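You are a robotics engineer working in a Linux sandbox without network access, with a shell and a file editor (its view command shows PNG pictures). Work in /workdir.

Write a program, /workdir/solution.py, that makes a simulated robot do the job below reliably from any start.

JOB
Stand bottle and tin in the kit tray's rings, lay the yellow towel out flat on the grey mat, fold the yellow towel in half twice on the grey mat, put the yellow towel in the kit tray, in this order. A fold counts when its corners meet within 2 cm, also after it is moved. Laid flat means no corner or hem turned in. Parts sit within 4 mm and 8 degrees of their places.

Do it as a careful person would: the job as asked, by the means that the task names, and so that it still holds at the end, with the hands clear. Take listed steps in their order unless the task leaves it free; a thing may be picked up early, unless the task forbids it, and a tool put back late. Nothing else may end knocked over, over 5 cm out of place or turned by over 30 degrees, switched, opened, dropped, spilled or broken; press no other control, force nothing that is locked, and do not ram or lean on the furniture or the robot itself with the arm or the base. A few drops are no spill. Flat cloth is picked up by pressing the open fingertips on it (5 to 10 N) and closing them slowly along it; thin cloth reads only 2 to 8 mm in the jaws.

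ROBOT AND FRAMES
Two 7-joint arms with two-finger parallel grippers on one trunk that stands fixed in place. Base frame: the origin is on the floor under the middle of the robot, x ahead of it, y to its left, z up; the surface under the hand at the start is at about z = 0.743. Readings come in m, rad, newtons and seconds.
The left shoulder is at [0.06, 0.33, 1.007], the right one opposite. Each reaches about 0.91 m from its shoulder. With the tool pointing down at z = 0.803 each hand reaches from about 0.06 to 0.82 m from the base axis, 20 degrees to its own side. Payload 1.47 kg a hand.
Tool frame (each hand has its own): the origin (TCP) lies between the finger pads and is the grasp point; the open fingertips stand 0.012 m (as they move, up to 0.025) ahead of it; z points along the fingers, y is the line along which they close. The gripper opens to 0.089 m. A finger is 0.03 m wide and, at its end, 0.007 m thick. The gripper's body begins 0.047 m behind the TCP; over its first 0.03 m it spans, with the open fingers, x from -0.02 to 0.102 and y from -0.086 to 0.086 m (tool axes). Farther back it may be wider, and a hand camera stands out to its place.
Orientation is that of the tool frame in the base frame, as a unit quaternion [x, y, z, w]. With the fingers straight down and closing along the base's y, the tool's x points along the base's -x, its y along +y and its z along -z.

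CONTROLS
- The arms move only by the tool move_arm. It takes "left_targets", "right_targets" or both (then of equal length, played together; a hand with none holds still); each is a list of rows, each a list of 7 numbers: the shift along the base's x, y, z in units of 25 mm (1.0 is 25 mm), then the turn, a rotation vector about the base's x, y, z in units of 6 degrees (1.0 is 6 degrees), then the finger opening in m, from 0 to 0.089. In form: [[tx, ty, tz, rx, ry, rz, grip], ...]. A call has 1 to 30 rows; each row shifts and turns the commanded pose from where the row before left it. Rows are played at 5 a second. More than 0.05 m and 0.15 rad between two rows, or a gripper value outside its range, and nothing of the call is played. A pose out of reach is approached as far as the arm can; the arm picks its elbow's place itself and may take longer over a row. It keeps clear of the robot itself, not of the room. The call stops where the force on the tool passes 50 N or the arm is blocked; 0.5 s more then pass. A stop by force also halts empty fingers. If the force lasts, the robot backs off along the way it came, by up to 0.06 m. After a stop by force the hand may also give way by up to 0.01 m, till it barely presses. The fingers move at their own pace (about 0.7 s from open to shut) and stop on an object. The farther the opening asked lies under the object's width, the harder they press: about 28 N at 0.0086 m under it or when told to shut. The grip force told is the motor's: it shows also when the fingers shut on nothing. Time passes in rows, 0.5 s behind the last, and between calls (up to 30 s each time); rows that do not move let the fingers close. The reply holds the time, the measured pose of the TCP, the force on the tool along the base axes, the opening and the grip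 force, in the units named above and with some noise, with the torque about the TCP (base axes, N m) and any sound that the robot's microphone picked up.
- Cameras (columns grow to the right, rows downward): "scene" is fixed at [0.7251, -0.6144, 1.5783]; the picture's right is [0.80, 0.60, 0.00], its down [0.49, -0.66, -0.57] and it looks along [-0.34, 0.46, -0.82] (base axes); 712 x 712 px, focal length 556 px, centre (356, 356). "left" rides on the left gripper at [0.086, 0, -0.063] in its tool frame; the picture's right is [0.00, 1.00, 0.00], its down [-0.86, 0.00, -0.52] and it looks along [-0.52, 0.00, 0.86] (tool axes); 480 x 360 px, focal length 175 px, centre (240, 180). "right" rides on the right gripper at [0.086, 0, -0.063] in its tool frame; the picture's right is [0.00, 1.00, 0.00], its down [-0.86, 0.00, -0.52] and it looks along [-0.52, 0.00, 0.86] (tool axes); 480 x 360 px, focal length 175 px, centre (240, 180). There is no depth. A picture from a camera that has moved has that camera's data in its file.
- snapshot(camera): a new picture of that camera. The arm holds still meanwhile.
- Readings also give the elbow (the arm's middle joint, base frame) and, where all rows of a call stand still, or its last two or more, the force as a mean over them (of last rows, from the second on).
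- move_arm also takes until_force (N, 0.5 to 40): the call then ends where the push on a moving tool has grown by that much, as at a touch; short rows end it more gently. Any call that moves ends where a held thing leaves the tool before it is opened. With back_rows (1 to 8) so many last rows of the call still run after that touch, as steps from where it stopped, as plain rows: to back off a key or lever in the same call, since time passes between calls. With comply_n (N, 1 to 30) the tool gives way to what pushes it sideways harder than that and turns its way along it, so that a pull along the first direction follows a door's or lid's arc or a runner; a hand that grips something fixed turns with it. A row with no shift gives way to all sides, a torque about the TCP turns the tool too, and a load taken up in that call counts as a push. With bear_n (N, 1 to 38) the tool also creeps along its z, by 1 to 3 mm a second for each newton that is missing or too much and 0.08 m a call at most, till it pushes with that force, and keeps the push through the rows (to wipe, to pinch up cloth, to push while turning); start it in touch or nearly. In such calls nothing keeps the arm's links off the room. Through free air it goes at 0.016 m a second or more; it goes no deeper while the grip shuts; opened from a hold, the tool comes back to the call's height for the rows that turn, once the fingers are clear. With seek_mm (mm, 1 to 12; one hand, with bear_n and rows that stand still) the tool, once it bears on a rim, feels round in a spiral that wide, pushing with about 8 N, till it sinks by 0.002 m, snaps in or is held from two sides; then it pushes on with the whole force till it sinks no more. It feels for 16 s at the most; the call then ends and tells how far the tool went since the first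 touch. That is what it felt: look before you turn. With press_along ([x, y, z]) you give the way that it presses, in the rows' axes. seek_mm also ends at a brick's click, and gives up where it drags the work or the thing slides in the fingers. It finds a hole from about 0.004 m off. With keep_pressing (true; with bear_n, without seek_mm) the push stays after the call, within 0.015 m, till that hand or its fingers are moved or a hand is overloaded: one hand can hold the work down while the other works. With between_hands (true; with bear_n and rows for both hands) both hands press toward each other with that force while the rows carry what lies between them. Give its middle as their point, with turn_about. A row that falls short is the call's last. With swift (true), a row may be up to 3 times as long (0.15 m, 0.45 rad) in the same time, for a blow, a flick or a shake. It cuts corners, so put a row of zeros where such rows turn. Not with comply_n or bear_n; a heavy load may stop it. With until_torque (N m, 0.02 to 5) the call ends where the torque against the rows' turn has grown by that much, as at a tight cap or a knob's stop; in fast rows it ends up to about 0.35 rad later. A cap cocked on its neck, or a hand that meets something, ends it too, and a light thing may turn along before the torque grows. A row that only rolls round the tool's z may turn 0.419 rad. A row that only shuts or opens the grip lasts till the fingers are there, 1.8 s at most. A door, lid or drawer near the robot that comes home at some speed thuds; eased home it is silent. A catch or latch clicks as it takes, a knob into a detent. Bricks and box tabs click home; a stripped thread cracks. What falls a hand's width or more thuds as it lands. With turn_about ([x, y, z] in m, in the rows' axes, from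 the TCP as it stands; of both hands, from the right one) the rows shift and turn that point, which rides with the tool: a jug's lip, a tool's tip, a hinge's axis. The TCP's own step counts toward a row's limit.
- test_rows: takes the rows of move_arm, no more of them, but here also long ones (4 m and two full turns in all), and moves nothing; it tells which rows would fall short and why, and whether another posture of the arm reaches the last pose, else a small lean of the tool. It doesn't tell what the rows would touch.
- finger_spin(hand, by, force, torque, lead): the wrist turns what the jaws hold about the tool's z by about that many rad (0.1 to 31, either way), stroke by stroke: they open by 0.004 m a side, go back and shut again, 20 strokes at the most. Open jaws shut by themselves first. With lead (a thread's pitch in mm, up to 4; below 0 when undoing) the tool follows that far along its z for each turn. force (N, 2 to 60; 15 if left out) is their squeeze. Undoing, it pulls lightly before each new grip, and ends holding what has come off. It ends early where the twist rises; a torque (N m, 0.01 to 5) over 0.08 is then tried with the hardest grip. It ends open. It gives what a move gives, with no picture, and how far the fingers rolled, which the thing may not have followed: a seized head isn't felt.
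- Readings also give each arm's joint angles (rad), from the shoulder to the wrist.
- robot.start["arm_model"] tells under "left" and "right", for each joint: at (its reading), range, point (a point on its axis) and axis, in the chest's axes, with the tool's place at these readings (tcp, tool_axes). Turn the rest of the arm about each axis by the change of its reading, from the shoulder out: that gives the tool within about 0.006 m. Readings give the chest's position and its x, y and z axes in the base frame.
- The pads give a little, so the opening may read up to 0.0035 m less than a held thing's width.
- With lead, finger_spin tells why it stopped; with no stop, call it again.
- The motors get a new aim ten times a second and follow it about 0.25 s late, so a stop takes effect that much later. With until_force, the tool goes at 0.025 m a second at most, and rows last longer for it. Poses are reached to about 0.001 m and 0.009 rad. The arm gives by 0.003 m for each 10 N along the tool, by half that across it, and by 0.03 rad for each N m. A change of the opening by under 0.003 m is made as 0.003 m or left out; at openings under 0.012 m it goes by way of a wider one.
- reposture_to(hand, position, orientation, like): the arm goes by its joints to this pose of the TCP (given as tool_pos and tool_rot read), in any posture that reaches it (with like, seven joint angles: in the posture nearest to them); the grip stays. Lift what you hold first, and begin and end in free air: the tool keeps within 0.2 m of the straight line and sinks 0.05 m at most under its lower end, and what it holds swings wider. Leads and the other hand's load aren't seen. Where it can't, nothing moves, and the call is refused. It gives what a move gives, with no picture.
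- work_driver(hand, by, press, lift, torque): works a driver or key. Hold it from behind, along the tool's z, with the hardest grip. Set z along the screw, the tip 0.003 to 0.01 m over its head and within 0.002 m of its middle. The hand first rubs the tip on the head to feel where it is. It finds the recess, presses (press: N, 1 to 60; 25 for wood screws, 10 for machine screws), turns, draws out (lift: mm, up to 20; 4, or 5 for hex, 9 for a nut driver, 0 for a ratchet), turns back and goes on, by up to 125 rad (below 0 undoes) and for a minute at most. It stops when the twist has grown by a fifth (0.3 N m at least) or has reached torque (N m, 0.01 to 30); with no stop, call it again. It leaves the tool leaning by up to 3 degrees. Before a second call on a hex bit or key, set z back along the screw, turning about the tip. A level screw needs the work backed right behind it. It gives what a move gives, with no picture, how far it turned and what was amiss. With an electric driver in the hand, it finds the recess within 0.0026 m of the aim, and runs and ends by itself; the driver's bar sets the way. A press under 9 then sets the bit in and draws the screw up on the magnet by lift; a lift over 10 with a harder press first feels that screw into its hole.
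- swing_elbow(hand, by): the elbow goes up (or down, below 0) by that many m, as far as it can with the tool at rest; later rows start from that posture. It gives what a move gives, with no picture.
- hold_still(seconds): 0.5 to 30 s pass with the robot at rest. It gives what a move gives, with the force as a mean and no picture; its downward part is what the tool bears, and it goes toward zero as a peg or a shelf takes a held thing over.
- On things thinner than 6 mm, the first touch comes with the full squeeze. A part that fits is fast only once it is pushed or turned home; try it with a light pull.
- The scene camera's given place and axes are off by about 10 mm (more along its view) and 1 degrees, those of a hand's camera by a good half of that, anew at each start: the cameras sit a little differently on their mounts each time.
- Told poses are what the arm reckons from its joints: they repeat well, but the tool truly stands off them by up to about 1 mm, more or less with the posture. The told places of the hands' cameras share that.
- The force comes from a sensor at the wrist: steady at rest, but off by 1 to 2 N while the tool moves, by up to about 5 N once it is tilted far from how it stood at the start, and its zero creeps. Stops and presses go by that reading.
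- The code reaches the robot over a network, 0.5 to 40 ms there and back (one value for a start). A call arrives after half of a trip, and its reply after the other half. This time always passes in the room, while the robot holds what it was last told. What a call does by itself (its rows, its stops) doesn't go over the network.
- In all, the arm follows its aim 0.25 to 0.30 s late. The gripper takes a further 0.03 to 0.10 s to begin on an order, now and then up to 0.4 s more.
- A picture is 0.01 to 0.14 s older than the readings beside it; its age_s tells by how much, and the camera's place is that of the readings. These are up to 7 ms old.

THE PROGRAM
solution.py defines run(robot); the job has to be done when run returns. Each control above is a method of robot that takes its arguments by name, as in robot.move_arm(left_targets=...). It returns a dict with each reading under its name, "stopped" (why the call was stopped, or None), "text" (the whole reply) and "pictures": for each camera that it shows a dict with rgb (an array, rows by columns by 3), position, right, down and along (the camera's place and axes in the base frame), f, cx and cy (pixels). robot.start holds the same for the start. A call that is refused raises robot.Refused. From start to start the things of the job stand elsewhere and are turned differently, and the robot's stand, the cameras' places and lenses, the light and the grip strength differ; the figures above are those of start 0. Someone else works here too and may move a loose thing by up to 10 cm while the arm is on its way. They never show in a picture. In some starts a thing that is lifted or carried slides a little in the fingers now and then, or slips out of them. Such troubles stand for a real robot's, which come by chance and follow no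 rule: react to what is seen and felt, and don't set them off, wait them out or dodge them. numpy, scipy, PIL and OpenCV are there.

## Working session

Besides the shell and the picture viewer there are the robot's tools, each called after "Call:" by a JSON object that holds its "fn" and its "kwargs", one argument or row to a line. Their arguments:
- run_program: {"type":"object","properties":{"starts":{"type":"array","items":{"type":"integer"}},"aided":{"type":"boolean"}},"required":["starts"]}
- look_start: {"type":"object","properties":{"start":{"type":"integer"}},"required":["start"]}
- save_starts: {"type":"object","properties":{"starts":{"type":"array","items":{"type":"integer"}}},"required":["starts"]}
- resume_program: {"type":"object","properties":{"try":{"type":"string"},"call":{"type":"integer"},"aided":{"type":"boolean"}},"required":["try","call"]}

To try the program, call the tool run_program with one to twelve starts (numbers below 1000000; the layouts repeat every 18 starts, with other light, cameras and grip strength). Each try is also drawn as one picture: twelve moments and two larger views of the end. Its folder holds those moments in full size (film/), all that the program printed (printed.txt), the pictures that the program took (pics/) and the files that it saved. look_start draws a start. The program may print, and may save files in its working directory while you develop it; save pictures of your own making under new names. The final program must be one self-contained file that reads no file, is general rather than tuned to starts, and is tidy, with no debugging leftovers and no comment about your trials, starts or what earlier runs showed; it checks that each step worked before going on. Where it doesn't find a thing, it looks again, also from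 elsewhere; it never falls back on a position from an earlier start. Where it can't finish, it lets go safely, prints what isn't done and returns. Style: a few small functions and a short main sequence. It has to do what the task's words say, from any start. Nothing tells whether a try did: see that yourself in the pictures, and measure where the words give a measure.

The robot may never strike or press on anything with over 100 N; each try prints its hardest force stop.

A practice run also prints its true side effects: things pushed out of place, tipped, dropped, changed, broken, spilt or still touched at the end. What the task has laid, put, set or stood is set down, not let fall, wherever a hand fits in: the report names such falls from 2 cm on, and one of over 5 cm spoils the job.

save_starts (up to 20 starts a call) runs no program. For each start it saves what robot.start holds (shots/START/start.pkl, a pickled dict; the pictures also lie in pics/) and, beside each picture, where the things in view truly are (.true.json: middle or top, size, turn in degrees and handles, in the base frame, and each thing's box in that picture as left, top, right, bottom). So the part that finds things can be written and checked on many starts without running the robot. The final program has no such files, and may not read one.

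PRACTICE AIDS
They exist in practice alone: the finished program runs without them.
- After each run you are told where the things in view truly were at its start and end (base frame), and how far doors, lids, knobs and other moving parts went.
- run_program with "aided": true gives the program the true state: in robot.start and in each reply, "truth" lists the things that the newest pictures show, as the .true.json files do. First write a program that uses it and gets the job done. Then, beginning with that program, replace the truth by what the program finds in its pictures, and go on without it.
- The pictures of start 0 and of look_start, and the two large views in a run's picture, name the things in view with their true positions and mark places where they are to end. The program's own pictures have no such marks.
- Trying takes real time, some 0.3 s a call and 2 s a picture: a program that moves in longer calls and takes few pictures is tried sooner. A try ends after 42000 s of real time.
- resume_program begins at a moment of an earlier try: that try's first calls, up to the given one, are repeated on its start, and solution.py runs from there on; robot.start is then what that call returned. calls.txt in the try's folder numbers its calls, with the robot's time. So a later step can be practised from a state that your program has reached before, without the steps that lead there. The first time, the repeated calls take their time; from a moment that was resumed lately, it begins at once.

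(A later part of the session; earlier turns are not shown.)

```bash
cd /workdir && cat src/a_rig.py src/b_see.py
```

```text
"""Packs a polishing kit: bottle and tin go into the tray's rings, then the towel is spread,
folded twice on the mat and laid in the tray. Lengths are in m, angles in degrees."""
import re
from collections import namedtuple

import cv2
import numpy as np
from scipy import ndimage
from scipy.optimize import least_squares
from scipy.spatial import KDTree
from scipy.spatial.transform import Rotation
from scipy.stats import siegelslopes

HANDS = ("left", "right")
SIDE, OTHER = {"left": 1, "right": -1}, {"left": "right", "right": "left"}
SHOULDER = {"left": np.array([0.06, 0.33, 1.007]), "right": np.array([0.06, -0.33, 1.007])}
DOWN = Rotation.from_quat([0, 1, 0, 0])
OPEN, TIP = 0.089, 0.0245           # widest opening; fingertips ahead of the TCP when nearly shut
TABLE_Z, MAT_Z, MAT_SIZE = 0.740, 0.743, 0.36
TABLE_EDGE = -0.195                 # the table's near edge, from the mat's middle
TRAY_Z, WALL_Z, TRAY_SIZE = 0.744, 0.775, 0.225
CLEAR_Z = 0.790                     # a height at which things pass over the tray and its rings


class Trouble(Exception):
    """A step that could not be completed."""


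# ---------------------------------------------------------------- moving

def turned(yaw, pitch=0.0, roll=0.0):
    """Tool orientation. At yaw 0 the camera is on the robot's side of the fingers;
    a pitch below 0 swings the fingertips toward the camera's side."""
    return Rotation.from_euler("ZYX", [yaw, -pitch, roll], degrees=True) * DOWN


def pose(at=None, yaw=None, pitch=None, roll=None, grip=None):
    """A waypoint [x, y, z, yaw, pitch, roll, grip]; what is left out stays as it was."""
    return np.array([*([None] * 3 if at is None else at), yaw, pitch, roll, grip], float)


def heading(angle):
    return np.array([np.cos(np.radians(angle)), np.sin(np.radians(angle))])


def bearing(vector):
    return np.degrees(np.arctan2(vector[1], vector[0]))


def unit(vector):
    return np.asarray(vector) / np.linalg.norm(vector)


def nearest_turn(angle, to, period=360):
    return to + (angle - to + period / 2) % period - period / 2


def reaches(hand, point, rot):
    """Whether the wrist is within the arm's reach when the fingertips are at that point."""
    return np.linalg.norm(point - rot.apply([0, 0, 0.275]) - SHOULDER[hand]) < 0.705


class Rig:
    """The two arms and their cameras."""

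    def __init__(self, robot):
        self.robot, self.now = robot, robot.start
        self.yaw = {h: 0.0 for h in HANDS}
        self.grip = {h: OPEN for h in HANDS}
        self.camera = {h: Camera(robot.start["pictures"][h], self.pos(h), self.rot(h)) for h in HANDS}

    def pos(self, hand):
        return np.array(self.now[hand + "_tool_pos"], float)

    def rot(self, hand):
        return Rotation.from_quat(self.now[hand + "_tool_rot"])

    def gap(self, hand):
        return self.now[hand + "_finger_gap"]

    def force(self, hand):
        return np.array(self.now[hand + "_wrist_force"], float)

    def state(self, hand):
        yaw, pitch, roll = (self.rot(hand) * DOWN.inv()).as_euler("ZYX", degrees=True)
        self.yaw[hand] = nearest_turn(yaw, self.yaw[hand])
        return pose(self.pos(hand), self.yaw[hand], -pitch, roll, self.grip[hand])

    def rows(self, ways, step, turn):
        """Cuts each hand's waypoints into the rows of move_arm; also gives the pose after each row."""
        last = {h: self.state(h) for h in ways}
        rows, poses = {h: [] for h in ways}, {h: [] for h in ways}
        for points in zip(*ways.values()):
            goal = {h: np.where(np.isnan(p), last[h], p) for h, p in zip(ways, points)}
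            count = max(max(np.linalg.norm((goal[h] - last[h])[:3]) / step,
                            np.linalg.norm((goal[h] - last[h])[3:6]) / turn, 1) for h in ways)
            for h in ways:
                line = np.linspace(last[h], goal[h], int(np.ceil(count)) + 1)
                line[:, 6] = goal[h][6]
                for a, b in zip(line, line[1:]):
                    spin = (turned(*b[3:6]) * turned(*a[3:6]).inv()).as_rotvec(degrees=True)
                    rows[h].append(np.r_[(b - a)[:3] / 0.025, spin / 6, b[6]].tolist())
                    poses[h].append(b)
            last = goal
        return rows, poses

    def move(self, ways, step=0.04, turn=7.5, **options):
        """Moves the hands together through their waypoints; True if they arrive.
        Cloth that only settles in shut jaws is reported as lost, so that such a report does not end the move."""
        rows, poses = self.rows(ways, step, turn)
        goal = {h: poses[h][-1] for h in ways}
        while any(rows.values()):
            self.now = self.robot.move_arm(**{h + "_targets": rows[h][:30] for h in ways}, **options)
            note(self)
            stop = re.search(r"row (\d+)", self.now["stopped"] or "")
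            done = min(int(stop[1]) if stop else 30, *map(len, rows.values()))
            for h in ways:
                self.yaw[h], self.grip[h] = poses[h][done - 1][[3, 6]]
            if self.now["stopped"] and not ("left the tool" in self.now["stopped"] and max(self.grip[h] for h in ways) < 0.03):
                return False
            rows, poses = self.rows({h: poses[h][done:] for h in ways}, step * 1.2, turn * 1.1)
        return all(np.linalg.norm(self.pos(h) - goal[h][:3]) < 0.012 for h in ways)

    def go(self, hand, *points, **options):
        return self.move({hand: points}, **options)

    def fly(self, hand, goal):
        """Goes through free air by the joints, into the plain elbow-up posture."""
        goal = np.where(np.isnan(goal), self.state(hand), goal)
        side, out = SIDE[hand], bearing(goal[:3] - SHOULDER[hand])
        goal[3] = nearest_turn(goal[3], out + 180 * side)
        like = np.radians([-side * out, 0, 0, 120, 0, 60, side * (goal[3] - out) - 180])
        try:
            self.now = self.robot.reposture_to(hand=hand, position=goal[:3].tolist(), like=like.tolist(),
                                               orientation=turned(*goal[3:6]).as_quat().tolist())
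            self.yaw[hand] = goal[3]
        except self.robot.Refused as e:
            log("refused", hand, goal.round(2), e)
        return self.go(hand, goal)

    def look(self, hand):
        return View(self.robot.snapshot(camera=hand)["pictures"][hand], self.camera[hand])

    def eye_pose(self, hand, eye, yaw, pitch):
        """The waypoint that brings the hand's camera to a place."""
        return pose(np.asarray(eye) - turned(yaw, pitch).apply(self.camera[hand].mount), yaw, pitch, 0, OPEN)

    def look_from(self, hand, eye, pitch=-12.0):
        self.fly(hand, self.eye_pose(hand, eye, 180 * SIDE[hand], pitch))
        return self.look(hand)

    def rise(self, hand, z=0.96):
        if self.pos(hand)[2] < z - 0.01:
            self.go(hand, pose([None, None, z]))

    def park(self, hand):
        aside = [0.45, 0.5 * SIDE[hand], 1.05]
        if np.linalg.norm(self.pos(hand) - aside) > 0.01:
            self.rise(hand)
            self.fly(hand, pose(aside, 180 * SIDE[hand], 0, 0, OPEN))


# ---------------------------------------------------------------- seeing

class Camera:
    """A hand's camera: its place on the tool, the error of its told pose, and what the open fingers hide."""

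    def __init__(self, picture, tcp, rot):
        self.mount = rot.inv().apply(picture["position"] - tcp)
        self.error, self.tint = np.zeros(6), np.ones(3, np.float32)
        self.clear = np.ones(np.shape(picture["rgb"])[:2], np.uint8)
        finger = np.array([[x, y, z] for x in (-0.02, 0.02) for y, z in
                           ((0.036, 0.02), (0.060, 0.02), (0.072, -0.03), (0.03, -0.06), (0.09, -0.06))])
        body = np.array([[x, y, z] for x in (-0.02, 0.036) for y in (-0.09, 0.09) for z in (-0.047, -0.08)])
        for part in (finger, finger * [1, -1, 1], body):
            pixels = View(picture, self).pixels(tcp + rot.apply(part)).clip(-5000, 5000)
            cv2.fillConvexPoly(self.clear, cv2.convexHull(pixels.astype(np.int32)), 0)


class View:
    """One picture. The told camera pose is corrected by a shift and a turn in the camera's axes."""

    def __init__(self, picture, camera):
        self.picture, self.camera = picture, camera
        self.told = np.array([picture[k] for k in ("right", "down", "along")], float).T
        self.f, self.centre = picture["f"], np.array([picture["cx"], picture["cy"]]) - 0.5

    @property
    def rgb(self):
        return np.asarray(self.picture["rgb"], np.float32) / self.camera.tint

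    @property
    def eye(self):
        return self.picture["position"] + self.told @ self.camera.error[:3]

    @property
    def axes(self):
        return self.told @ Rotation.from_rotvec(self.camera.error[3:]).as_matrix()

    def pixels(self, points):
        local = (np.asarray(points) - self.eye) @ self.axes
        return local[..., :2] / np.maximum(local[..., 2:], 1e-6) * self.f + self.centre

    def rays(self, pixels):
        flat = (np.asarray(pixels, float) - self.centre) / self.f
        return np.concatenate([flat, np.ones_like(flat[..., :1])], -1) @ self.axes.T

    def ground(self, pixels, z):
        """Where the rays of these pixels meet the level z."""
        rays = self.rays(pixels)
        return (self.eye + rays * (z - self.eye[2]) / rays[..., 2:])[..., :2]

    def colours(self, xy, z):
        """The colours seen at a 2-d array of places on the level z; NaN where they are out of sight."""
        pixels = self.pixels(at_height(xy, z)).clip(-9, 9999).astype(np.float32)
        image = np.where(self.camera.clear[..., None] > 0, self.rgb, np.float32("nan"))
        return cv2.remap(image, pixels, None, cv2.INTER_LINEAR, borderValue=(np.nan,) * 3)


class Plan:
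    """A square grid on the table, in which pictures are redrawn as seen from straight above."""

    def __init__(self, centre, size, cell):
        self.cell, self.origin = cell, np.asarray(centre) - size / 2
        self.xy = self.origin + np.moveaxis(np.indices((int(size / cell),) * 2), 0, -1) * cell

    def parts(self, mask):
        """The places of each connected part of a mask, the largest first."""
        labels, count = ndimage.label(mask)
        order = np.argsort(-np.bincount(labels.ravel(), minlength=count + 1)[1:])
        return [self.xy[labels == 1 + i] for i in order[:8]]


def at_height(xy, z):
    xy = np.asarray(xy, float)
    return np.concatenate([xy, np.zeros_like(xy[..., :1]) + z], -1)


def across(vector):
    return np.stack([-vector[..., 1], vector[..., 0]], -1)


def table_colour(colours):
    """The colour of the table, which is the brightest large grey surface."""
    seen = colours[np.isfinite(colours[..., 0])]
    grey = seen[seen.min(1) > 0.65 * seen.max(1)]
    level = grey.sum(1)
    low, high = np.percentile(level, [80, 95])
    return grey[(level >= low) & (level <= high)].mean(0)


def darkness(colours):
    return -colours.mean(-1)


def redness(colours):
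    r, g, b = np.moveaxis(colours, -1, 0)
    return r - g - 2 * np.maximum(g - b, 0)


def blueness(colours):
    return colours[..., 2] - 1.25 * colours[..., 0]


def yellowness(colours):
    return colours[..., :2].min(-1) - colours[..., 2]


def has(tone, colours):
    return tone(colours) > 0.11 * (colours.sum(-1) + 60)


def edges(view, places, outward, z, reach, tone):
    """How far outside each place on an outline the tone falls off; NaN where there is no clear edge."""
    offsets = np.linspace(-1, 1, 41) * (reach + 0.003)
    colours = view.colours(places[:, None] + offsets[:, None] * outward[:, None], z)
    fall = -np.gradient(ndimage.gaussian_filter1d(tone(colours), 1.0, axis=1), axis=1)
    fall = np.nan_to_num(fall * np.isfinite(fall).all(1, keepdims=True))
    peak = fall.max(1)
    weight = np.maximum(fall - 0.5 * peak[:, None], 0) * (abs(offsets - offsets[fall.argmax(1), None]) < 0.006)
    clear = peak > 0.4 * np.percentile(peak, 90)
    if tone is not yellowness:
        clear &= ~has(yellowness, colours).any(1)
    return np.where(clear, weight @ offsets / (weight.sum(1) + 1e-9), np.nan)


def find_mat(views):
    """The mat's rough middle and turn, as [x, y, angle]; takes the cameras' colour cast from the table."""
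    plan = Plan([0.55, 0.0], 1.2, 0.004)
    mask = np.zeros(plan.xy.shape[:2], bool)
    for view in views:
        colours = view.colours(plan.xy, MAT_Z)
        table = table_colour(colours)
        view.camera.tint *= table / table.mean()
        r, g, b = np.moveaxis(colours / table, -1, 0)
        mask |= ndimage.binary_opening((g > 0.25) & (g < 0.7) & (b > 1.15 * r) & (b < 1.7 * r), iterations=3)
    for part in plan.parts(mask):
        centre, size, angle = cv2.minAreaRect(part.astype(np.float32))
        if np.abs(np.array(size) - MAT_SIZE).max() < 0.05:
            return np.array([*centre, nearest_turn(angle, 0, 90)])
    return None


def calibrate(views, mat):
    """Fits the mat's place and the cameras' errors to the mat's edges in all views; gives the mat's place."""
    cameras = list(dict.fromkeys(view.camera for view in views))
    likely = np.tile([0.006] * 3 + [0.01] * 3, len(cameras))

    def misfit(guess, seen):
        for camera, error in zip(cameras, guess[3:].reshape(-1, 6)):
            camera.error = error
        gaps = [(view.ground(pixels, MAT_Z) - guess[:2]) @ heading(guess[2] + side) - MAT_SIZE / 2
                for view, side, pixels in seen]
        return np.concatenate([*gaps, 0.0005 * guess[3:] / likely]) * 1000

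    guess = np.concatenate([mat, *[camera.error for camera in cameras]])
    for reach in (0.025, 0.010, 0.004):
        seen = []
        for side in (0, 90, 180, 270):
            out = heading(guess[2] + side)
            places = guess[:2] + MAT_SIZE * (out / 2 + np.linspace(-0.45, 0.45, 25)[:, None] * across(out))
            for view in views:
                if (view.eye[:2] - guess[:2]) @ out < MAT_SIZE / 2:
                    found = places + edges(view, places, out[None], MAT_Z, reach, darkness)[:, None] * out
                    seen.append((view, side, view.pixels(at_height(found[np.isfinite(found[:, 0])], MAT_Z))))
        guess = least_squares(misfit, guess, args=(seen,), loss="cauchy", f_scale=reach * 150,
                              x_scale=np.r_[0.01, 0.01, 1, likely]).x
    if np.median(np.abs(misfit(guess, seen))) > 1.0:
        raise Trouble("the mat's edges do not agree between the pictures")
    return guess[:3]


def find_tray(view):
    """The tray's middle and turn, as [x, y, angle]; or None."""
    plan = Plan(view.eye[:2], 0.7, 0.002)
    colours = view.colours(plan.xy, WALL_Z)
    shade = colours / table_colour(colours)
    dark = (shade.mean(-1) < 0.5) & (shade[..., 2] - shade[..., 0] < 0.07)
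    dark = ndimage.binary_fill_holes(ndimage.binary_opening(dark, iterations=2))
    for body in plan.parts(cv2.morphologyEx(np.uint8(dark), cv2.MORPH_OPEN, np.ones((45, 45)))):
        centre, size, angle = cv2.minAreaRect(body.astype(np.float32))
        if np.abs(np.array(size) - TRAY_SIZE).max() < 0.02:
            return np.array([*centre, nearest_turn(angle, 0, 90)])
    return None


def find_ring(view, thing, place):
    """Fits a thing's ring to the dark edges near a place. Gives its middle, or None."""
    spokes = heading(np.arange(0, 360, 6)).T
    shape = np.concatenate([at_height(thing.ring_radius * spokes, z) for z in (TABLE_Z, thing.rim)])
    level = shape[:, 2].mean()
    for reach in (0.012, 0.005, 0.002):
        cast = view.ground(view.pixels(shape + [*place, 0]), level)
        offsets = edges(view, cast[np.argmax(spokes @ cast.T, 1)], spokes, level, reach, darkness) * 1000
        found = np.isfinite(offsets)
        if found.sum() < 20:
            return None
        fit = least_squares(lambda shift: spokes[found] @ shift - offsets[found], np.zeros(2),
                            loss="cauchy", f_scale=reach * 200)
        place = place + fit.x / 1000
    log("ring", place, np.mean(np.abs(fit.fun) < 1.0) * found.mean())
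    return place if np.sum(np.abs(fit.fun) < 1.0) > 0.4 * len(spokes) else None


def patches(view, table, thing, level):
    """The middles of the patches of a thing's colour on the table, the largest first, if they lie at that level."""
    plan = Plan(view.eye[:2], 0.8, 0.001)
    mask = ndimage.binary_closing(has(thing.tone, view.colours(plan.xy, level)), iterations=2)
    boxes = [cv2.minAreaRect(np.float32(part)) for part in plan.parts(mask) if len(part) > thing.patch]
    return [np.array(centre) for centre, size, _ in boxes if max(size) < 2.2 * thing.width
            and table.local(view.ground(view.pixels([*centre, level]), TABLE_Z))[0] > TABLE_EDGE]


def find_thing(view, table, thing):
    """Where a thing is, or None; exact if it stands straight under the camera."""
    return next(iter(patches(view, table, thing, MAT_Z + thing.top)), None)


def find_lying(view, table):
    """From above, a lying bottle shows both its red ends. Gives the place to hold it and the way to its cap, or None."""
    level = MAT_Z + BOTTLE.width * 0.6
    ends = patches(view, table, BOTTLE, level)[:2]
    if len(ends) < 2 or not 0.05 < np.linalg.norm(ends[0] - ends[1]) < 0.11:
        return None
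    label = blueness(view.colours(np.linspace(*ends, 20)[None], level + 0.015))[0]
    foot, shoulder = ends if np.nanmean(label[10:]) > np.nanmean(label[:10]) else ends[::-1]
    return shoulder - 0.018 * unit(shoulder - foot), unit(shoulder - foot)


# Heights above its foot: hold, top (its widest rim as seen from above). patch: the least area of its colour, in mm2.
Thing = namedtuple("Thing", "name width hold top tone patch ring ring_radius rim")
BOTTLE = Thing("bottle", 0.044, 0.074, 0.092, redness, 150, (0.1455, -0.045), 0.026, 0.779)
TIN = Thing("tin", 0.055, 0.030, 0.039, blueness, 900, (0.1455, 0.055), 0.0325, 0.756)
```

```bash
cd /workdir && cat src/c_things.py
```

```text
# ---------------------------------------------------------------- the table

class Table:
    """Where the mat and the tray are. Places on the mat are given ahead of and left of its middle."""

    def __init__(self, mat):
        self.middle, self.turn = mat[:2], mat[2]
        self.axes = heading([self.turn, self.turn + 90])
        self.tray, self.obstacles = None, None

    def at(self, ahead, left):
        return self.middle + self.axes @ [ahead, left]

    def local(self, xy):
        return (np.asarray(xy) - self.middle) @ self.axes

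    def in_tray(self, ahead, left):
        return self.tray[:2] + heading([self.tray[2], self.tray[2] + 90]) @ [ahead, left]


def survey(rig):
    """Finds the mat, and uses its edges to correct the poses of both hands' cameras."""
    for x, y in ((0.56, 0.25), (0.48, 0.2), (0.66, 0.2)):
        views = [rig.look_from(h, [x, y * SIDE[h], 1.17], -30) for h in HANDS]
        mat = find_mat(views)
        if mat is not None:
            break
    else:
        raise Trouble("the mat was not found")
    for hand, other in (HANDS, HANDS[::-1]):
        rig.park(other)
        side = SIDE[hand]
        views.append(rig.look_from(hand, [mat[0] - 0.03, mat[1] + 0.04 * side, 1.10], -20))
        for yaw in (90, 180, 270):
            rig.go(hand, pose([mat[0], mat[1] + 0.05 * side, 0.92], yaw * side, 0))
            views.append(rig.look(hand))
    return Table(calibrate(views, mat))


def locate_tray(rig, table):
    rig.park("left")
    for ahead, left in ((-0.03, -0.3), (0.07, -0.3), (-0.07, -0.38), (0.0, -0.2)):
        table.tray = find_tray(rig.look_from("right", [*table.at(ahead, left), 1.13]))
        if table.tray is not None:
            log("tray", table.tray, tray_truth(rig))
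            return
    raise Trouble("the tray was not found")


# ---------------------------------------------------------------- bottle and tin

def distance(hand, xy):
    return np.linalg.norm(np.asarray(xy) - SHOULDER[hand][:2])


def hand_for(xy):
    return "right" if distance("right", xy) < max(0.70, distance("left", xy) - 0.05) else "left"


def outward(hand, xy):
    """The yaw at which the hand's camera points away from its shoulder."""
    return 180 * SIDE[hand] + bearing(xy - SHOULDER[hand][:2])


def grasp_for(hand, *places):
    """The yaw and pitch with which the hand reaches all these places."""
    far = max(places, key=lambda xy: distance(hand, xy))
    pitch = -np.interp(distance(hand, far), [0.68, 0.75, 0.80, 0.84, 0.87], [0, 15, 30, 45, 62])
    return (outward(hand, far), pitch) if pitch < -4 else (180 * SIDE[hand], 0)


def holding(xy, z, grasp, grip=None):
    """The waypoint at which the front of the pads is at that place and height."""
    return pose(np.array([*xy, z]) - turned(*grasp).apply([0, 0, 0.012]), *grasp, 0, grip)


def obstacles_in(view, table, thing):
    """Places taken up by the towel and by the other of the two things."""
    plan = Plan([0.6, 0.15], 0.9, 0.01)
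    places = [plan.xy[has(yellowness, view.colours(plan.xy, 0.75))], [[9.0, 9.0]]]
    other = TIN if thing is BOTTLE else BOTTLE
    place = find_thing(view, table, other)
    if place is not None:
        margin = other.width / 2 + (0.06 if other is BOTTLE else 0)
        places += [place + margin * heading(np.arange(0, 360, 20)).T, [place]]
    return np.concatenate(places)


def locate(rig, table, thing, near):
    """Looks for a thing, first where it is expected and then all over the table, and last from straight above.
    Gives the hand for it, its place, and the way to its cap if it is the bottle and lies."""
    around = ((0.2, 0.3), (0.25, 0.1), (0.05, 0.45), (0, 0), (0.1, -0.3), (-0.05, 0.2), (-0.05, -0.4), (0.2, -0.5))
    for eye in [near] + [table.at(*place) for place in around]:
        hand = hand_for(eye)
        rig.park(OTHER[hand])
        view = rig.look_from(hand, [*eye, 1.14], -30)
        place, table.obstacles = find_thing(view, table, thing), obstacles_in(view, table, thing)
        for _ in range(4):
            if place is None:
                break
            hand = hand_for(place)
            yaw, pitch = grasp_for(hand, place)
            rig.park(OTHER[hand])
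            rig.fly(hand, rig.eye_pose(hand, [*place, 1.0], yaw, min(pitch, -12)))
            view = rig.look(hand)
            last, place = place, find_thing(view, table, thing)
            if place is not None and np.linalg.norm(place - last) < 0.012:
                lying = find_lying(view, table) if thing is BOTTLE else None
                log("located", thing.name, hand, place, lying, true_place(rig, thing))
                return hand, *(lying or (place, None))
    raise Trouble(f"the {thing.name} was not found")


def holds(rig, hand, thing):
    return abs(rig.gap(hand) - thing.width) < 0.0045 and rig.now[hand + "_finger_force"] > 8


def pick(rig, hand, thing, place, z, grasp):
    """Comes down on a thing, feeling for what may be in the way, and grips it; True if it is held."""
    rig.fly(hand, holding(place, z + 0.09, grasp, OPEN))
    if rig.go(hand, holding(place, z, grasp), until_force=5):
        rig.go(hand, pose(grip=thing.width + 0.008), pose(grip=thing.width - 0.013), pose())
        log("  gripped", rig.gap(hand), true_place(rig, thing))
        if holds(rig, hand, thing):
            return True
    rig.go(hand, pose(grip=OPEN), pose())
    rig.rise(hand)
    return False


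def carry(rig, hand, thing, places, z, grasp):
    """Takes the held thing through these places at one height; True if it is still held."""
    rig.go(hand, pose([None, None, holding(places[0], z, grasp)[2]]), *[holding(xy, z, grasp) for xy in places], step=0.025)
    log("  carried", holds(rig, hand, thing), true_place(rig, thing))
    return holds(rig, hand, thing)


def lower(rig, hand, xy, z, grasp):
    """Lowers the held thing till it bears; True if it came down to that height."""
    target = holding(xy, z, grasp)
    rig.go(hand, target - [0, 0, 0.007, 0, 0, 0, 0], until_force=4, step=0.005)
    log("  lowered", rig.pos(hand) - target[:3])
    return rig.pos(hand)[2] - target[2] < 0.007


def let_go(rig, hand, thing):
    rig.go(hand, pose(grip=thing.width + 0.012), pose(), pose(rig.pos(hand) + [0, 0, 0.07]), step=0.02)
    rig.go(hand, pose([None, None, 0.96], grip=OPEN))


def detour(hand, start, goal, obstacles):
    """A place to pass on the way that keeps clear of the obstacles, and the clearance then left."""
    grid = Plan((start + goal) / 2, 0.6, 0.03).xy.reshape(-1, 2)
    vias = np.array([xy for xy in grid if distance(hand, xy) <= max(distance(hand, start), distance(hand, goal))])
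    shares = np.linspace(0.1, 1, 10)[:, None]
    ways = np.concatenate([end + shares * (vias[:, None] - end) for end in (start, goal)], 1)
    room = KDTree(obstacles).query(ways)[0].min(1)
    length = np.linalg.norm(vias - start, axis=1) + np.linalg.norm(vias - goal, axis=1)
    best = np.argmin(length + 20 * np.maximum(0.06 - room, 0))
    return vias[best], room[best]


def move_to(rig, table, hand, thing, place, spot):
    """Moves a standing thing to a spot. Where a finger finds no room beside it, the hand turns across."""
    yaw, pitch = grasp_for(hand, place, spot)
    via, room = detour(hand, place, spot, table.obstacles)
    foot = MAT_Z + 0.025 if hand == "left" and room > 0.035 else CLEAR_Z
    for grasp in ((yaw, pitch), (yaw + 90, 0))[:2 if hand == "right" and pitch == 0 else 1]:
        if pick(rig, hand, thing, place, MAT_Z + thing.hold, grasp):
            if carry(rig, hand, thing, [via, spot], foot + thing.hold, grasp):
                lower(rig, hand, spot, MAT_Z + thing.hold, grasp)
            return let_go(rig, hand, thing)


def stand_up(rig, hand, place, cap, spot):
    """Takes the lying bottle with the camera over its cap and tips it upright at a spot.
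    If the hand cannot lean enough for that, it only lays the bottle there."""
    yaw, low = bearing(cap) + 180, MAT_Z + BOTTLE.width / 2
    leans = [p for p in (25, 0, -20, -40) if reaches(hand, [*place, low], turned(yaw, p))]
    pitch = leans[0] if leans else 25
    if pick(rig, hand, BOTTLE, place, low, (yaw, pitch)):
        yaw = outward(hand, spot)
        if carry(rig, hand, BOTTLE, [place], CLEAR_Z + 0.022, (rig.state(hand)[3], pitch)):
            tip = 90 if pitch == 25 and distance(hand, spot) > 0.45 else 0
            rig.go(hand, holding(spot, CLEAR_Z + 0.022, (yaw, pitch)),
                   *[holding(spot, MAT_Z + 0.095, (yaw, pitch - turn)) for turn in (tip / 2, tip) if tip], step=0.02, turn=5)
            if holds(rig, hand, BOTTLE):
                lower(rig, hand, spot, MAT_Z + BOTTLE.hold if tip else low, (yaw, pitch - tip))
        let_go(rig, hand, BOTTLE)


def fetch(rig, table, thing, near, spot):
    """Sees to it that a thing stands at its spot on the mat; gives its exact place."""
    for _ in range(8):
        hand, place, cap = locate(rig, table, thing, near)
        if cap is not None:
            if distance("left", place) < 0.72:
                rig.park(OTHER["left"])
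                hand = "left"
            stand_up(rig, hand, place, cap, table.at(-0.02, -0.06))
        elif np.linalg.norm(place - spot) > 0.035:
            move_to(rig, table, hand, thing, place, spot)
        else:
            return place
        near = rig.pos(hand)[:2]
    raise Trouble(f"the {thing.name} could not be brought to the mat")


def in_jaws(view, thing, rig):
    """Where the held thing's colour shows between the right hand's fingers."""
    rows, columns = np.indices(view.rgb.shape[:2])
    column, row = view.pixels(rig.pos("right"))
    return has(thing.tone, view.rgb) & (abs(columns - column) < 50) & (abs(rows - row + 15) < 75)


def insert(rig, table, thing, place):
    """Carries a thing from its place to its ring and lowers it in. If it slides in the fingers, or the ring is not
    there, or it does not go in, it is taken back. Gives the ring's place if it went in."""
    grasp, high, ring = (-180, 0), CLEAR_Z + thing.hold, table.in_tray(*thing.ring)
    if not pick(rig, "right", thing, place, MAT_Z + thing.hold, grasp):
        return None
    gripped, entered = in_jaws(rig.look("right"), thing, rig), False
    if carry(rig, "right", thing, [ring - turned(*grasp).apply(rig.camera["right"].mount)[:2]], high, grasp):
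        view = rig.look("right")
        ring, now = find_ring(view, thing, ring), in_jaws(view, thing, rig)
        slid = sum(np.sum(a & ~ndimage.binary_dilation(b, iterations=2)) for a, b in ((gripped, now), (now, gripped)))
        log("  slid", slid, gripped.sum())
        if ring is not None and slid < 60 and carry(rig, "right", thing, [ring], high, grasp):
            entered = lower(rig, "right", ring, TRAY_Z + thing.hold, grasp)
    if not entered and holds(rig, "right", thing) and carry(rig, "right", thing, [place], high, grasp):
        lower(rig, "right", place, MAT_Z + thing.hold, grasp)
    let_go(rig, "right", thing)
    return ring if entered else None


def stand_in_rings(rig, table):
    """The tall bottle is moved out of the way first and put in last, so that it is never in the hand's way."""
    spots = {BOTTLE: table.at(-0.08, -0.03), TIN: table.at(0.09, 0.03)}
    start = np.array([0.68, 0.22])
    places = {BOTTLE: fetch(rig, table, BOTTLE, start, spots[BOTTLE]), TIN: start}
    for thing in (TIN, BOTTLE):
        for _ in range(7):
            locate_tray(rig, table)
            ring = insert(rig, table, thing, fetch(rig, table, thing, places[thing], spots[thing]))
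            places[thing] = rig.pos("right")[:2]
            if ring is not None:
                _, place, cap = locate(rig, table, thing, ring)
                if cap is None and np.linalg.norm(place - ring) < 0.006:
                    break
        else:
            raise Trouble(f"the {thing.name} is not in its ring")
```

```bash
cd /workdir && cat src/d_outline.py src/e_towel.py
```

```text
# ---------------------------------------------------------------- the towel's outline

TOWEL = 0.294
Corner = namedtuple("Corner", "xy run arms doubt")


def outline_in(view, near, z):
    """The towel's outline, anticlockwise in steps of 1 mm, and whether all of it is in sight; or None."""
    plan = Plan(near, 0.8, 0.001)
    colours = view.colours(plan.xy, z)
    mask = cv2.morphologyEx(np.uint8(has(yellowness, colours * [1.04, 1.04, 0.96])), cv2.MORPH_CLOSE, np.ones((3, 3)))
    rims = cv2.findContours(mask, cv2.RETR_EXTERNAL, cv2.CHAIN_APPROX_NONE)[0]
    rim = max(rims, key=cv2.contourArea, default=None)
    if rim is None or cv2.contourArea(rim) < 1500:
        return None, False
    cells = tuple(rim[:, 0, ::-1].T)
    whole = np.mean(ndimage.binary_dilation(np.isnan(colours[..., 0]), iterations=3, border_value=1)[cells]) < 0.005
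    line = ndimage.gaussian_filter1d(plan.xy[cells], 1.5, axis=0, mode="wrap")
    run = np.cumsum(np.linalg.norm(line - np.roll(line, 1, 0), axis=1))
    line = np.stack([np.interp(np.arange(0, run[-1], 0.001), run, part, period=run[-1]) for part in line.T], 1)
    return line[::1 if cv2.contourArea(np.float32(line), True) > 0 else -1], whole


def corners_of(view, line, z):
    """The pointed places of an outline. A true corner is square, has straight hems and lies smooth."""
    back, on = np.roll(line, 22, 0) - line, np.roll(line, -22, 0) - line
    angle, corners = (bearing(back.T) - bearing(on.T)) % 360, []
    for i in np.flatnonzero((angle < 145) & (angle == ndimage.minimum_filter1d(angle, 31, mode="wrap"))):
        hems = [line[(i + way * np.arange(5, 36)) % len(line)] for way in (1, -1)]
        arms = np.array([unit(hem[16:26].mean(0) - hem[:8].mean(0)) for hem in hems])
        bend = max(np.ptp(hem @ across(arm)) for hem, arm in zip(hems, arms))
        wedge = line[i] + np.moveaxis(np.mgrid[0.006:0.035:0.002, 0.006:0.035:0.002], 0, -1) @ arms
        shade = view.colours(wedge, z)[..., :2].sum(-1)
        rough = np.nan_to_num(np.std(shade) / np.mean(shade), nan=0.2)
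        corners.append(Corner(line[i], i * 0.001, arms, abs(angle[i] - 95) / 12 + bend / 0.003 + rough / 0.08))
    return corners


class Sheet:
    """The four straight sides that fit an outline. Its corners run near right, far right, far left, near left."""

    def __init__(self, line):
        centre, _, angle = cv2.minAreaRect(np.float32(line))
        axes = heading(nearest_turn(angle, 0, 90) + np.array([0, 90]))
        local = (line - centre) @ axes
        half, sides = np.abs(local).max(0), []
        for k, sign in ((0, -1), (1, -1), (0, 1), (1, 1)):
            spots = np.linspace(-0.8, 0.8, 33) * half[1 - k]
            reach = [(sign * local[abs(local[:, 1 - k] - spot) < 0.002, k]).max() for spot in spots]
            slope, offset = siegelslopes(reach, spots)
            sides.append([*(np.eye(2)[k] * sign - np.eye(2)[1 - k] * slope), offset])
        pairs = np.stack([sides, np.roll(sides, -1, 0)], 1)
        self.line = line
        self.corners = centre + np.linalg.solve(pairs[..., :2], pairs[..., 2:])[..., 0] @ axes.T
        self.middle = self.corners.mean(0)
        self.near, self.right, self.far, self.left = (self.corners + np.roll(self.corners, 1, 0)) / 2
        self.size = np.linalg.norm([self.far - self.near, self.left - self.right], axis=1)
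        border = np.concatenate(np.linspace(self.corners, np.roll(self.corners, 1, 0), 60))
        self.flaw = max(KDTree(line).query(border)[0].max(), KDTree(border).query(line)[0].max())


def see_towel(rig, table, near, z=MAT_Z + 0.001, height=0.40):
    """Looks down on the towel, first where it is expected and then all over the table. Gives the view and outline."""
    places = [near] + [table.at(*place) for place in ((0, 0), (-0.05, 0.3), (-0.05, -0.3), (0.1, 0.45), (0.15, 0.15))]
    for place in places:
        for _ in range(3):
            hand = "left" if table.local(place)[1] > -0.04 else "right"
            rig.park(OTHER[hand])
            view = rig.look_from(hand, [place[0] - 0.02, place[1], z + height], -15)
            line, whole = outline_in(view, place, z)
            if line is None:
                break
            if whole:
                return view, line
            place, height = (line.min(0) + line.max(0)) / 2, min(height + 0.05, 0.48)
        else:
            return view, line
    raise Trouble("the towel was not found")


# ---------------------------------------------------------------- handling the towel

def tips(xy, z, yaw, lean=(0, 0), grip=None):
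    """The waypoint that puts the fingertips at a place, swung by the lean along the base's x and y."""
    pitch, roll = np.dot(lean, heading([yaw, yaw + 90]))
    return pose(np.array([*xy, z]) - turned(yaw, pitch, roll).apply([0, 0, TIP]), yaw, pitch, roll, grip)


def lean_to(hand, xy, z=MAT_Z):
    """The least forward lean with which the hand's wrist stays within its reach."""
    return np.array([next((lean for lean in range(0, 54, 2) if reaches(hand, [*xy, z], turned(0, lean))), 54), 0])


def tip_of(rig, hand):
    return (rig.pos(hand) + rig.rot(hand).apply([0, 0, TIP]))[:2]


def shifted(rig, hand, xy=(0, 0), z=0.0, grip=None):
    return pose(rig.pos(hand) + [*xy, z], grip=grip)


def has_cloth(rig, *hands):
    return all(rig.gap(h) > 0.001 for h in hands)


def bearing_down(rig, ways, push, **options):
    return rig.move(ways, bear_n=push, press_along=[0, 0, -1], **options)


def touch_down(rig, spots, grip, push):
    """Presses the fingertips on the cloth. spots: hand -> (place, yaw)."""
    def at(z):
        return {h: [tips(xy, z, yaw, lean_to(h, xy), grip)] for h, (xy, yaw) in spots.items()}

    if not rig.move(at(0.785), step=0.03):
        return False
    rig.move(at(0.747), until_force=6)
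    bearing_down(rig, {h: [pose()] * 4 for h in spots}, push)
    return True


def shutting(opening):
    return [pose(grip=g) for g in (*np.linspace(opening, 0.013, 4)[1:], 0, 0)]


def pinch(rig, spots, opening=0.04):
    """Presses the open fingertips on the cloth and shuts them slowly; True if all the hands hold it."""
    for width in (opening, opening + 0.012):
        if not touch_down(rig, spots, width, 7):
            return False
        bearing_down(rig, {h: shutting(width) for h in spots}, 7)
        log("pinch", [(h, rig.gap(h)) for h in spots])
        spots = {h: spot for h, spot in spots.items() if not has_cloth(rig, h)}
        if not spots:
            return True
        rig.move({h: [shifted(rig, h, z=0.04)] for h in spots})
    return False


def draping(end, way, length):
    """Places and heights that lay a hanging cloth of that length down along a way, with the held edge at the end."""
    path = ((length, length + 0.012), (length - 0.02, length - 0.03), (0.065, 0.06), (0.025, 0.022), (0, 0.008))
    return [(end - way * back, MAT_Z + 0.002 + height) for back, height in path]


class Hold:
    """Both hands holding the cloth, on a line that runs from the right hand to the left one."""

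    def __init__(self, rig, splay=0):
        left, right = (tip_of(rig, h) for h in HANDS)
        self.rig, self.splay = rig, splay
        self.middle, self.width = (left + right) / 2, np.linalg.norm(left - right)
        self.line = nearest_turn(bearing(left - right), 90)
        self.yaws = {h: 180 * round((rig.state(h)[3] - self.line) / 180) for h in HANDS}

    def carry(self, path, line=None, step=0.03):
        """Takes the middle of the line through places and heights; True if both hands still hold the cloth."""
        self.line = self.line if line is None else line
        ways = {h: [] for h in HANDS}
        for self.middle, self.height in path:
            out = {h: SIDE[h] * heading(self.line) for h in HANDS}
            ends = {h: self.middle + out[h] * self.width / 2 for h in HANDS}
            lean = np.max([lean_to(h, ends[h], self.height) for h in HANDS], 0)
            for h in HANDS:
                ways[h].append(tips(ends[h], self.height, self.yaws[h] + self.line, lean - self.splay * out[h]))
        self.rig.move(ways, step=step)
        return has_cloth(self.rig, *HANDS)

    def drape(self, end, way, line, run):
        """Lifts the cloth till it hangs doubled, and draws it out on the mat with the fold leading."""
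        path = ((run, 0.17), (run - 0.02, 0.125), (run - 0.10, 0.06), (run - 0.15, 0.028), (0.02, 0.02), (0, 0.01))
        path = [(end - way * back, MAT_Z + height) for back, height in path]
        self.carry([(self.middle, 0.83), (self.middle, path[0][1])])
        self.carry(path[:1], line)
        if OPT["taut"] and self.width > 0.2: self.pull_taut()
        log("gaps", self.rig.gap("left"), self.rig.gap("right")); mark(self.rig, "hanging"); self.rig.look("left"); self.rig.look("right")
        self.carry(path[1:], step=0.025)

    def pull_taut(self):
        def tension():
            return (self.rig.force("right") - self.rig.force("left"))[:2] @ heading(self.line) / 2

        slack = tension()
        while self.width < 0.36 and tension() < slack + 1.0 and has_cloth(self.rig, *HANDS):
            self.width += 0.006
            self.carry([(self.middle, self.height)])
        log("taut", self.width, tension() - slack)
        self.width -= 0.004


def withdraw(rig, *hands, height=0.12):
    """Opens the jaws a little and lifts the hands off the cloth."""
    rig.move({h: [pose(grip=0.03), shifted(rig, h, z=height)] for h in hands}, step=0.02)


def choose_corners(line, corners, crumpled):
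    """The two neighbouring corners that are most surely true ones and can be reached, as hand -> (corner, its two hems),
    and the hand that is ahead on the outline. The hem that was last held, and so is crumpled, is shunned."""
    choices = []
    for a in corners:
        for b in corners:
            hem, span = (b.run - a.run) % (len(line) * 0.001), np.linalg.norm(a.xy - b.xy)
            for first, second in (HANDS, HANDS[::-1]):
                choice = {first: (a.xy, *a.arms), second: (b.xy, *b.arms[::-1])}
                askew = abs(nearest_turn(bearing(choice["left"][0] - choice["right"][0]), 90) - 90)
                far = max(distance(h, choice[h][0]) for h in HANDS)
                if span > 0.1 and hem < len(line) * 0.0005 and askew < 110 and far < 0.74:
                    forward = 1 if first == "right" else -1
                    doubt = a.doubt + b.doubt + abs(hem - 0.28) / 0.04 + askew / 90 + 4 * (forward == crumpled) - forward / 4
                    choices.append((doubt, choice, forward))
    return min(choices, key=lambda choice: choice[0], default=(0, None, 0))[1:]


def take_corners(rig, table, choice):
    """Pinches one corner, draws it away to make room, and pinches the other. Gives the hold, or None."""
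    chord = nearest_turn(bearing(choice["left"][0] - choice["right"][0]), 90)
    first, second = HANDS if chord < 90 else HANDS[::-1]
    yaws = {"left": 180, "right": -180} if first == "left" else {"left": 0, "right": -360}
    apart = SIDE[first] * heading(chord)

    def spot(hand, corner, hem, side):
        along = bearing(across(side))
        place = corner + 0.014 * hem + 0.033 * side
        place += table.axes[:, 0] * max(0, -0.18 - table.local(place)[0])
        return place, yaws[hand] + np.clip(nearest_turn(along, chord, 180), chord - 40, chord + 40)

    spots = {h: spot(h, *choice[h]) for h in HANDS}
    room = max(0, 0.225 - np.linalg.norm(spots[first][0] - spots[second][0]))
    rig.fly(second, tips(spots[second][0] - (room + 0.04) * apart, 0.88, yaws[second] + chord, grip=OPEN))
    rig.fly(first, tips(spots[first][0], 0.88, spots[first][1], lean_to(first, spots[first][0], 0.88), OPEN))
    if not pinch(rig, {first: spots[first]}, 0.042):
        return None
    place = spots[first][0] + room * apart
    rig.go(first, tips(place, 0.775, yaws[first] + chord, lean_to(first, place, 0.775)), step=0.02)
    corner = choice[second][0]
    rig.go(second, tips(corner - 0.03 * apart, 0.84, yaws[second] + chord, lean_to(second, corner, 0.84)))
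    view = rig.look(second)
    line, _ = outline_in(view, corner, MAT_Z)
    again = [] if line is None else [c for c in corners_of(view, line, MAT_Z) if np.linalg.norm(c.xy - corner) < 0.04]
    if again:
        best = min(again, key=lambda c: c.doubt + np.linalg.norm(c.xy - corner) / 0.01)
        log("again", best.xy - corner, best.doubt)
        turn = 1 if choice[second][1] @ across(choice[second][2]) < 0 else -1
        spots[second] = spot(second, best.xy, *best.arms[::turn])
    return Hold(rig) if pinch(rig, {second: spots[second]}, 0.042) else None


def shake_out(rig, table, choice, forward):
    """Takes the towel by two corners, lets it hang and lays it out on the mat. The held hem stays crumpled."""
    hold = take_corners(rig, table, choice)
    if hold:
        way = forward * table.axes[:, 0]
        hold.carry([(hold.middle, 0.86), (hold.middle, 1.03)])
        hold.carry([(table.at(-0.08, 0), 1.04)], table.turn + 90)
        hold.pull_taut()
        hold.carry(draping(table.middle + 0.10 * way, way, 0.28), step=0.025)
    withdraw(rig, *HANDS)


def take_sides(rig, ends):
    """Pinches two opposite hems at these places. Gives the hold, or None."""
    line = nearest_turn(bearing(ends["left"] - ends["right"]), 90)
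    yaws = {"left": 180 * (line < 135), "right": -360}
    spots = {h: (ends[h] - SIDE[h] * 0.014 * heading(line), yaws[h] + line) for h in HANDS}
    for h in HANDS:
        rig.fly(h, tips(spots[h][0], 0.88, spots[h][1], lean_to(h, spots[h][0], 0.88), 0.04))
    return Hold(rig) if pinch(rig, spots) else None


def lay_flat(rig, table, choice, forward):
    """Takes the towel a quarter of the way in from a smooth hem. The rest trails out flat, and the
    smooth hem is set down at its place; some slack is left between them."""
    inward = unit(sum(choice[h][2] for h in HANDS))
    hold = take_sides(rig, {h: choice[h][0] + inward * TOWEL / 4 for h in HANDS})
    if hold:
        way = forward * table.axes[:, 0]
        path = ((-0.13, 0.235), (-0.11, 0.18), (0.06, 0.09), (0.135, 0.078), (0.135, 0.058), (0.12, 0.04), (0.085, 0.012))
        path = [(table.middle + ahead * way, MAT_Z + height) for ahead, height in path]
        hold.carry([(hold.middle, 0.85), (hold.middle, path[0][1])])
        hold.carry(path[:1], table.turn + 90)
        hold.pull_taut()
        hold.carry(path[1:4], step=0.025)
        hold.carry(path[4:], step=0.012)
        mark(rig, "laid")
    withdraw(rig, *HANDS)


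def iron(rig, table, sheet):
    """Presses on the two hems that are too near each other and draws them apart, each to its place on the mat."""
    ends = (sheet.near, sheet.far) if sheet.size[0] < sheet.size[1] else (sheet.left, sheet.right)
    way, slack = unit(ends[1] - ends[0]), TOWEL + 0.012 - sheet.size.min()
    first = np.clip((ends[0] - table.middle) @ way + TOWEL / 2, 0, slack)
    spots = {"left": (ends[0] + 0.022 * way, bearing(way)), "right": (ends[1] - 0.022 * way, bearing(way) - 180)}
    log("IRON", sheet.size, first, slack - first)
    for h in HANDS[::-1]:
        rig.fly(h, tips(spots[h][0], 0.88, spots[h][1], grip=0.04))
    if touch_down(rig, spots, 0.04, 4):
        shifts = {"left": -first * way, "right": (slack - first) * way}
        bearing_down(rig, {h: [shifted(rig, h, shifts[h])] for h in HANDS}, 4, step=0.008)
    rig.move({h: [shifted(rig, h, z=0.12)] for h in HANDS}, step=0.03)


def lies_flat(table, sheet):
    log("flat?", sheet.size, sheet.flaw, table.local(sheet.middle), bearing(sheet.far - sheet.near))
    return sheet.size.min() > TOWEL - 0.002 and sheet.flaw < 0.007 and np.abs(table.local(sheet.line)).max() < MAT_SIZE / 2


def spread(rig, table, near, crumpled=0):
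    """Shakes out, lays and irons the towel till it lies flat on the mat; gives its sides."""
    ironings = 0
    for _ in range(10):
        view, line = see_towel(rig, table, near)
        mark(rig, "seen")
        sheet, near = Sheet(line), table.middle
        if lies_flat(table, sheet):
            return sheet
        if ironings and 0.19 < sheet.size.min() < TOWEL and sheet.size.max() > 0.28 and sheet.flaw < 0.025:
            iron(rig, table, sheet)
            ironings -= 1
            continue
        choice, forward = choose_corners(line, corners_of(view, line, MAT_Z), crumpled)
        if choice is None:
            raise Trouble("no corners")
        wide = np.linalg.norm(choice["left"][0] - choice["right"][0]) > 0.275 and cv2.contourArea(np.float32(line)) > 0.06
        log("LAY" if wide else "SHAKE", [choice[h][0] for h in HANDS], forward)
        (lay_flat if wide else shake_out)(rig, table, choice, forward)
        crumpled, ironings = forward, 2 * wide
    raise Trouble("the towel does not lie flat")


def fold_across(rig, table, sheet):
    """Lifts the flat towel by both ends of its middle line, so that it hangs doubled, and lays it down again."""
    hold = take_sides(rig, {"left": sheet.left, "right": sheet.right})
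    if hold:
        fold = max(table.tray[0] - table.middle[0] + TOWEL / 4, 0.47 - table.middle[0], 0)
        hold.drape(table.at(min(fold, 0.12), 0), table.axes[:, 0], table.turn + 90, OPT["run1"])
    withdraw(rig, *HANDS)


def hem_at(view, place, inward):
    """Where the towel's edge is, near a place."""
    places = place + np.linspace(-0.01, 0.01, 5)[:, None] * across(inward)
    offsets = edges(view, places, -inward[None], MAT_Z + 0.002, 0.01, yellowness)
    return place - inward * np.median(np.nan_to_num(offsets))


def fold_along(rig, table, sheet):
    """Lifts the doubled towel by its middle line. A pinch takes only the layer that it touches, so the left hand
    first pushes the upper hem back a little and then tips its fingers' corners onto the lower one."""
    way, opening = across(unit(sheet.right - sheet.left)), OPT["g"]

    def corner_at(hand, xy, z, lean):
        inward, (back, up) = SIDE[hand] * way, 0.015 * heading(lean)
        return tips(xy + back * inward, z + up, bearing(way) - 180 * (hand == "right"), lean * inward, opening)

    def touch(hand, xy, lean):
        rig.go(hand, corner_at(hand, xy, 0.76, lean), step=0.02)
        rig.go(hand, corner_at(hand, xy, 0.74, lean), until_force=3, step=0.004)

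    rig.fly("right", corner_at("right", sheet.far + 0.03 * way, 0.84, 10))
    rig.fly("left", corner_at("left", sheet.near - 0.01 * way, 0.80, 0))
    hem = hem_at(rig.look("left"), sheet.near, way) + 0.002 * way
    touch("left", hem - OPT["drag"] * way, 0)
    bearing_down(rig, {"left": [pose(), shifted(rig, "left", OPT["drag"] * way)]}, 4, step=0.004)
    bearing_down(rig, {"left": [corner_at("left", hem, rig.pos("left")[2] - TIP - 0.001, 20)]}, 4, step=0.015, turn=4)
    rig.go("right", corner_at("right", sheet.far + 0.005 * way, 0.79, 10))
    touch("right", hem_at(rig.look("right"), sheet.far, -way) + 0.002 * way, 10)
    bearing_down(rig, {h: [pose()] * 3 + shutting(opening) for h in HANDS}, 7)
    log("pinch", rig.gap("left"), rig.gap("right")); mark(rig, "pinched"); rig.look("left"); rig.look("right")
    if has_cloth(rig, *HANDS):
        Hold(rig, 10).drape(table.at(table.local(sheet.middle)[0], -0.085), -table.axes[:, 1], table.turn + 180, 0.24)
    withdraw(rig, *HANDS)


def drag_to_tray(rig, table, sheet):
    """Nips the second fold and draws the towel over the tray's wall, so that it never hangs free."""
    way, bite, mode = unit(sheet.left - sheet.right), OPT["bite"], OPT["mode"]
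    yaw, opening, lean = bearing(way) - 270, bite + 0.009, OPT["roll"] * way
    rig.fly("right", tips(sheet.right, 0.82, yaw, lean, opening))
    inner = hem_at(rig.look("right"), sheet.right, way) + bite * way
    shut = [way * (opening - p[6]) / 2 for p in shutting(opening)]
    rig.go("right", tips(inner - way * opening / 2, 0.77, yaw, lean), step=0.02)
    if mode == "pin":
        rig.go("right", tips(inner - way * opening / 2, 0.742, yaw, lean), until_force=2, step=0.004)
        log("down", rig.pos("right"), rig.force("right")); rig.look("right")
        rig.go("right", *[shifted(rig, "right", d, 0, p[6]) for d, p in zip(shut, shutting(opening))])
    else:
        rig.go("right", tips(inner - way * opening / 2, 0.749, yaw, lean), step=0.01); rig.look("right")
        rig.go("right", *[shifted(rig, "right", d, 0, p[6]) for d, p in zip(shut, shutting(opening))])
    log("nip", rig.gap("right"), rig.pos("right"))
    if mode == "walk":
        rig.look("right")
        rig.go("right", tips(inner + 0.004 * way, 0.76, yaw), tips(inner + 0.014 * way, 0.766, yaw), step=0.008); rig.look("right")
        inner, bite = inner + 0.012 * way, bite + 0.012
        rig.go("right", pose(grip=0.018), tips(inner, 0.751, yaw), pose(grip=0), pose(), step=0.01)
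        log("walked", rig.gap("right"))
    mark(rig, "nipped"); rig.look("right")
    along = heading(table.tray[2] + 90)
    end = table.in_tray(0, bite - TOWEL / 4)
    path = ((inner - 0.01 * way, 0.77), (inner - 0.05 * way, 0.795), (end + 0.17 * along, 0.795), (end + 0.05 * along, 0.79), (end + 0.02 * along, 0.765), (end, 0.753))
    ways = [tips(xy, z, table.tray[2] - 180, lean_to("right", xy)) for xy, z in path]
    rig.go("right", *ways[:3], step=0.02)
    mark(rig, "over"); rig.look("right")
    rig.go("right", *ways[3:], step=0.02)
    mark(rig, "laid"); rig.look("right")
    withdraw(rig, "right")
```

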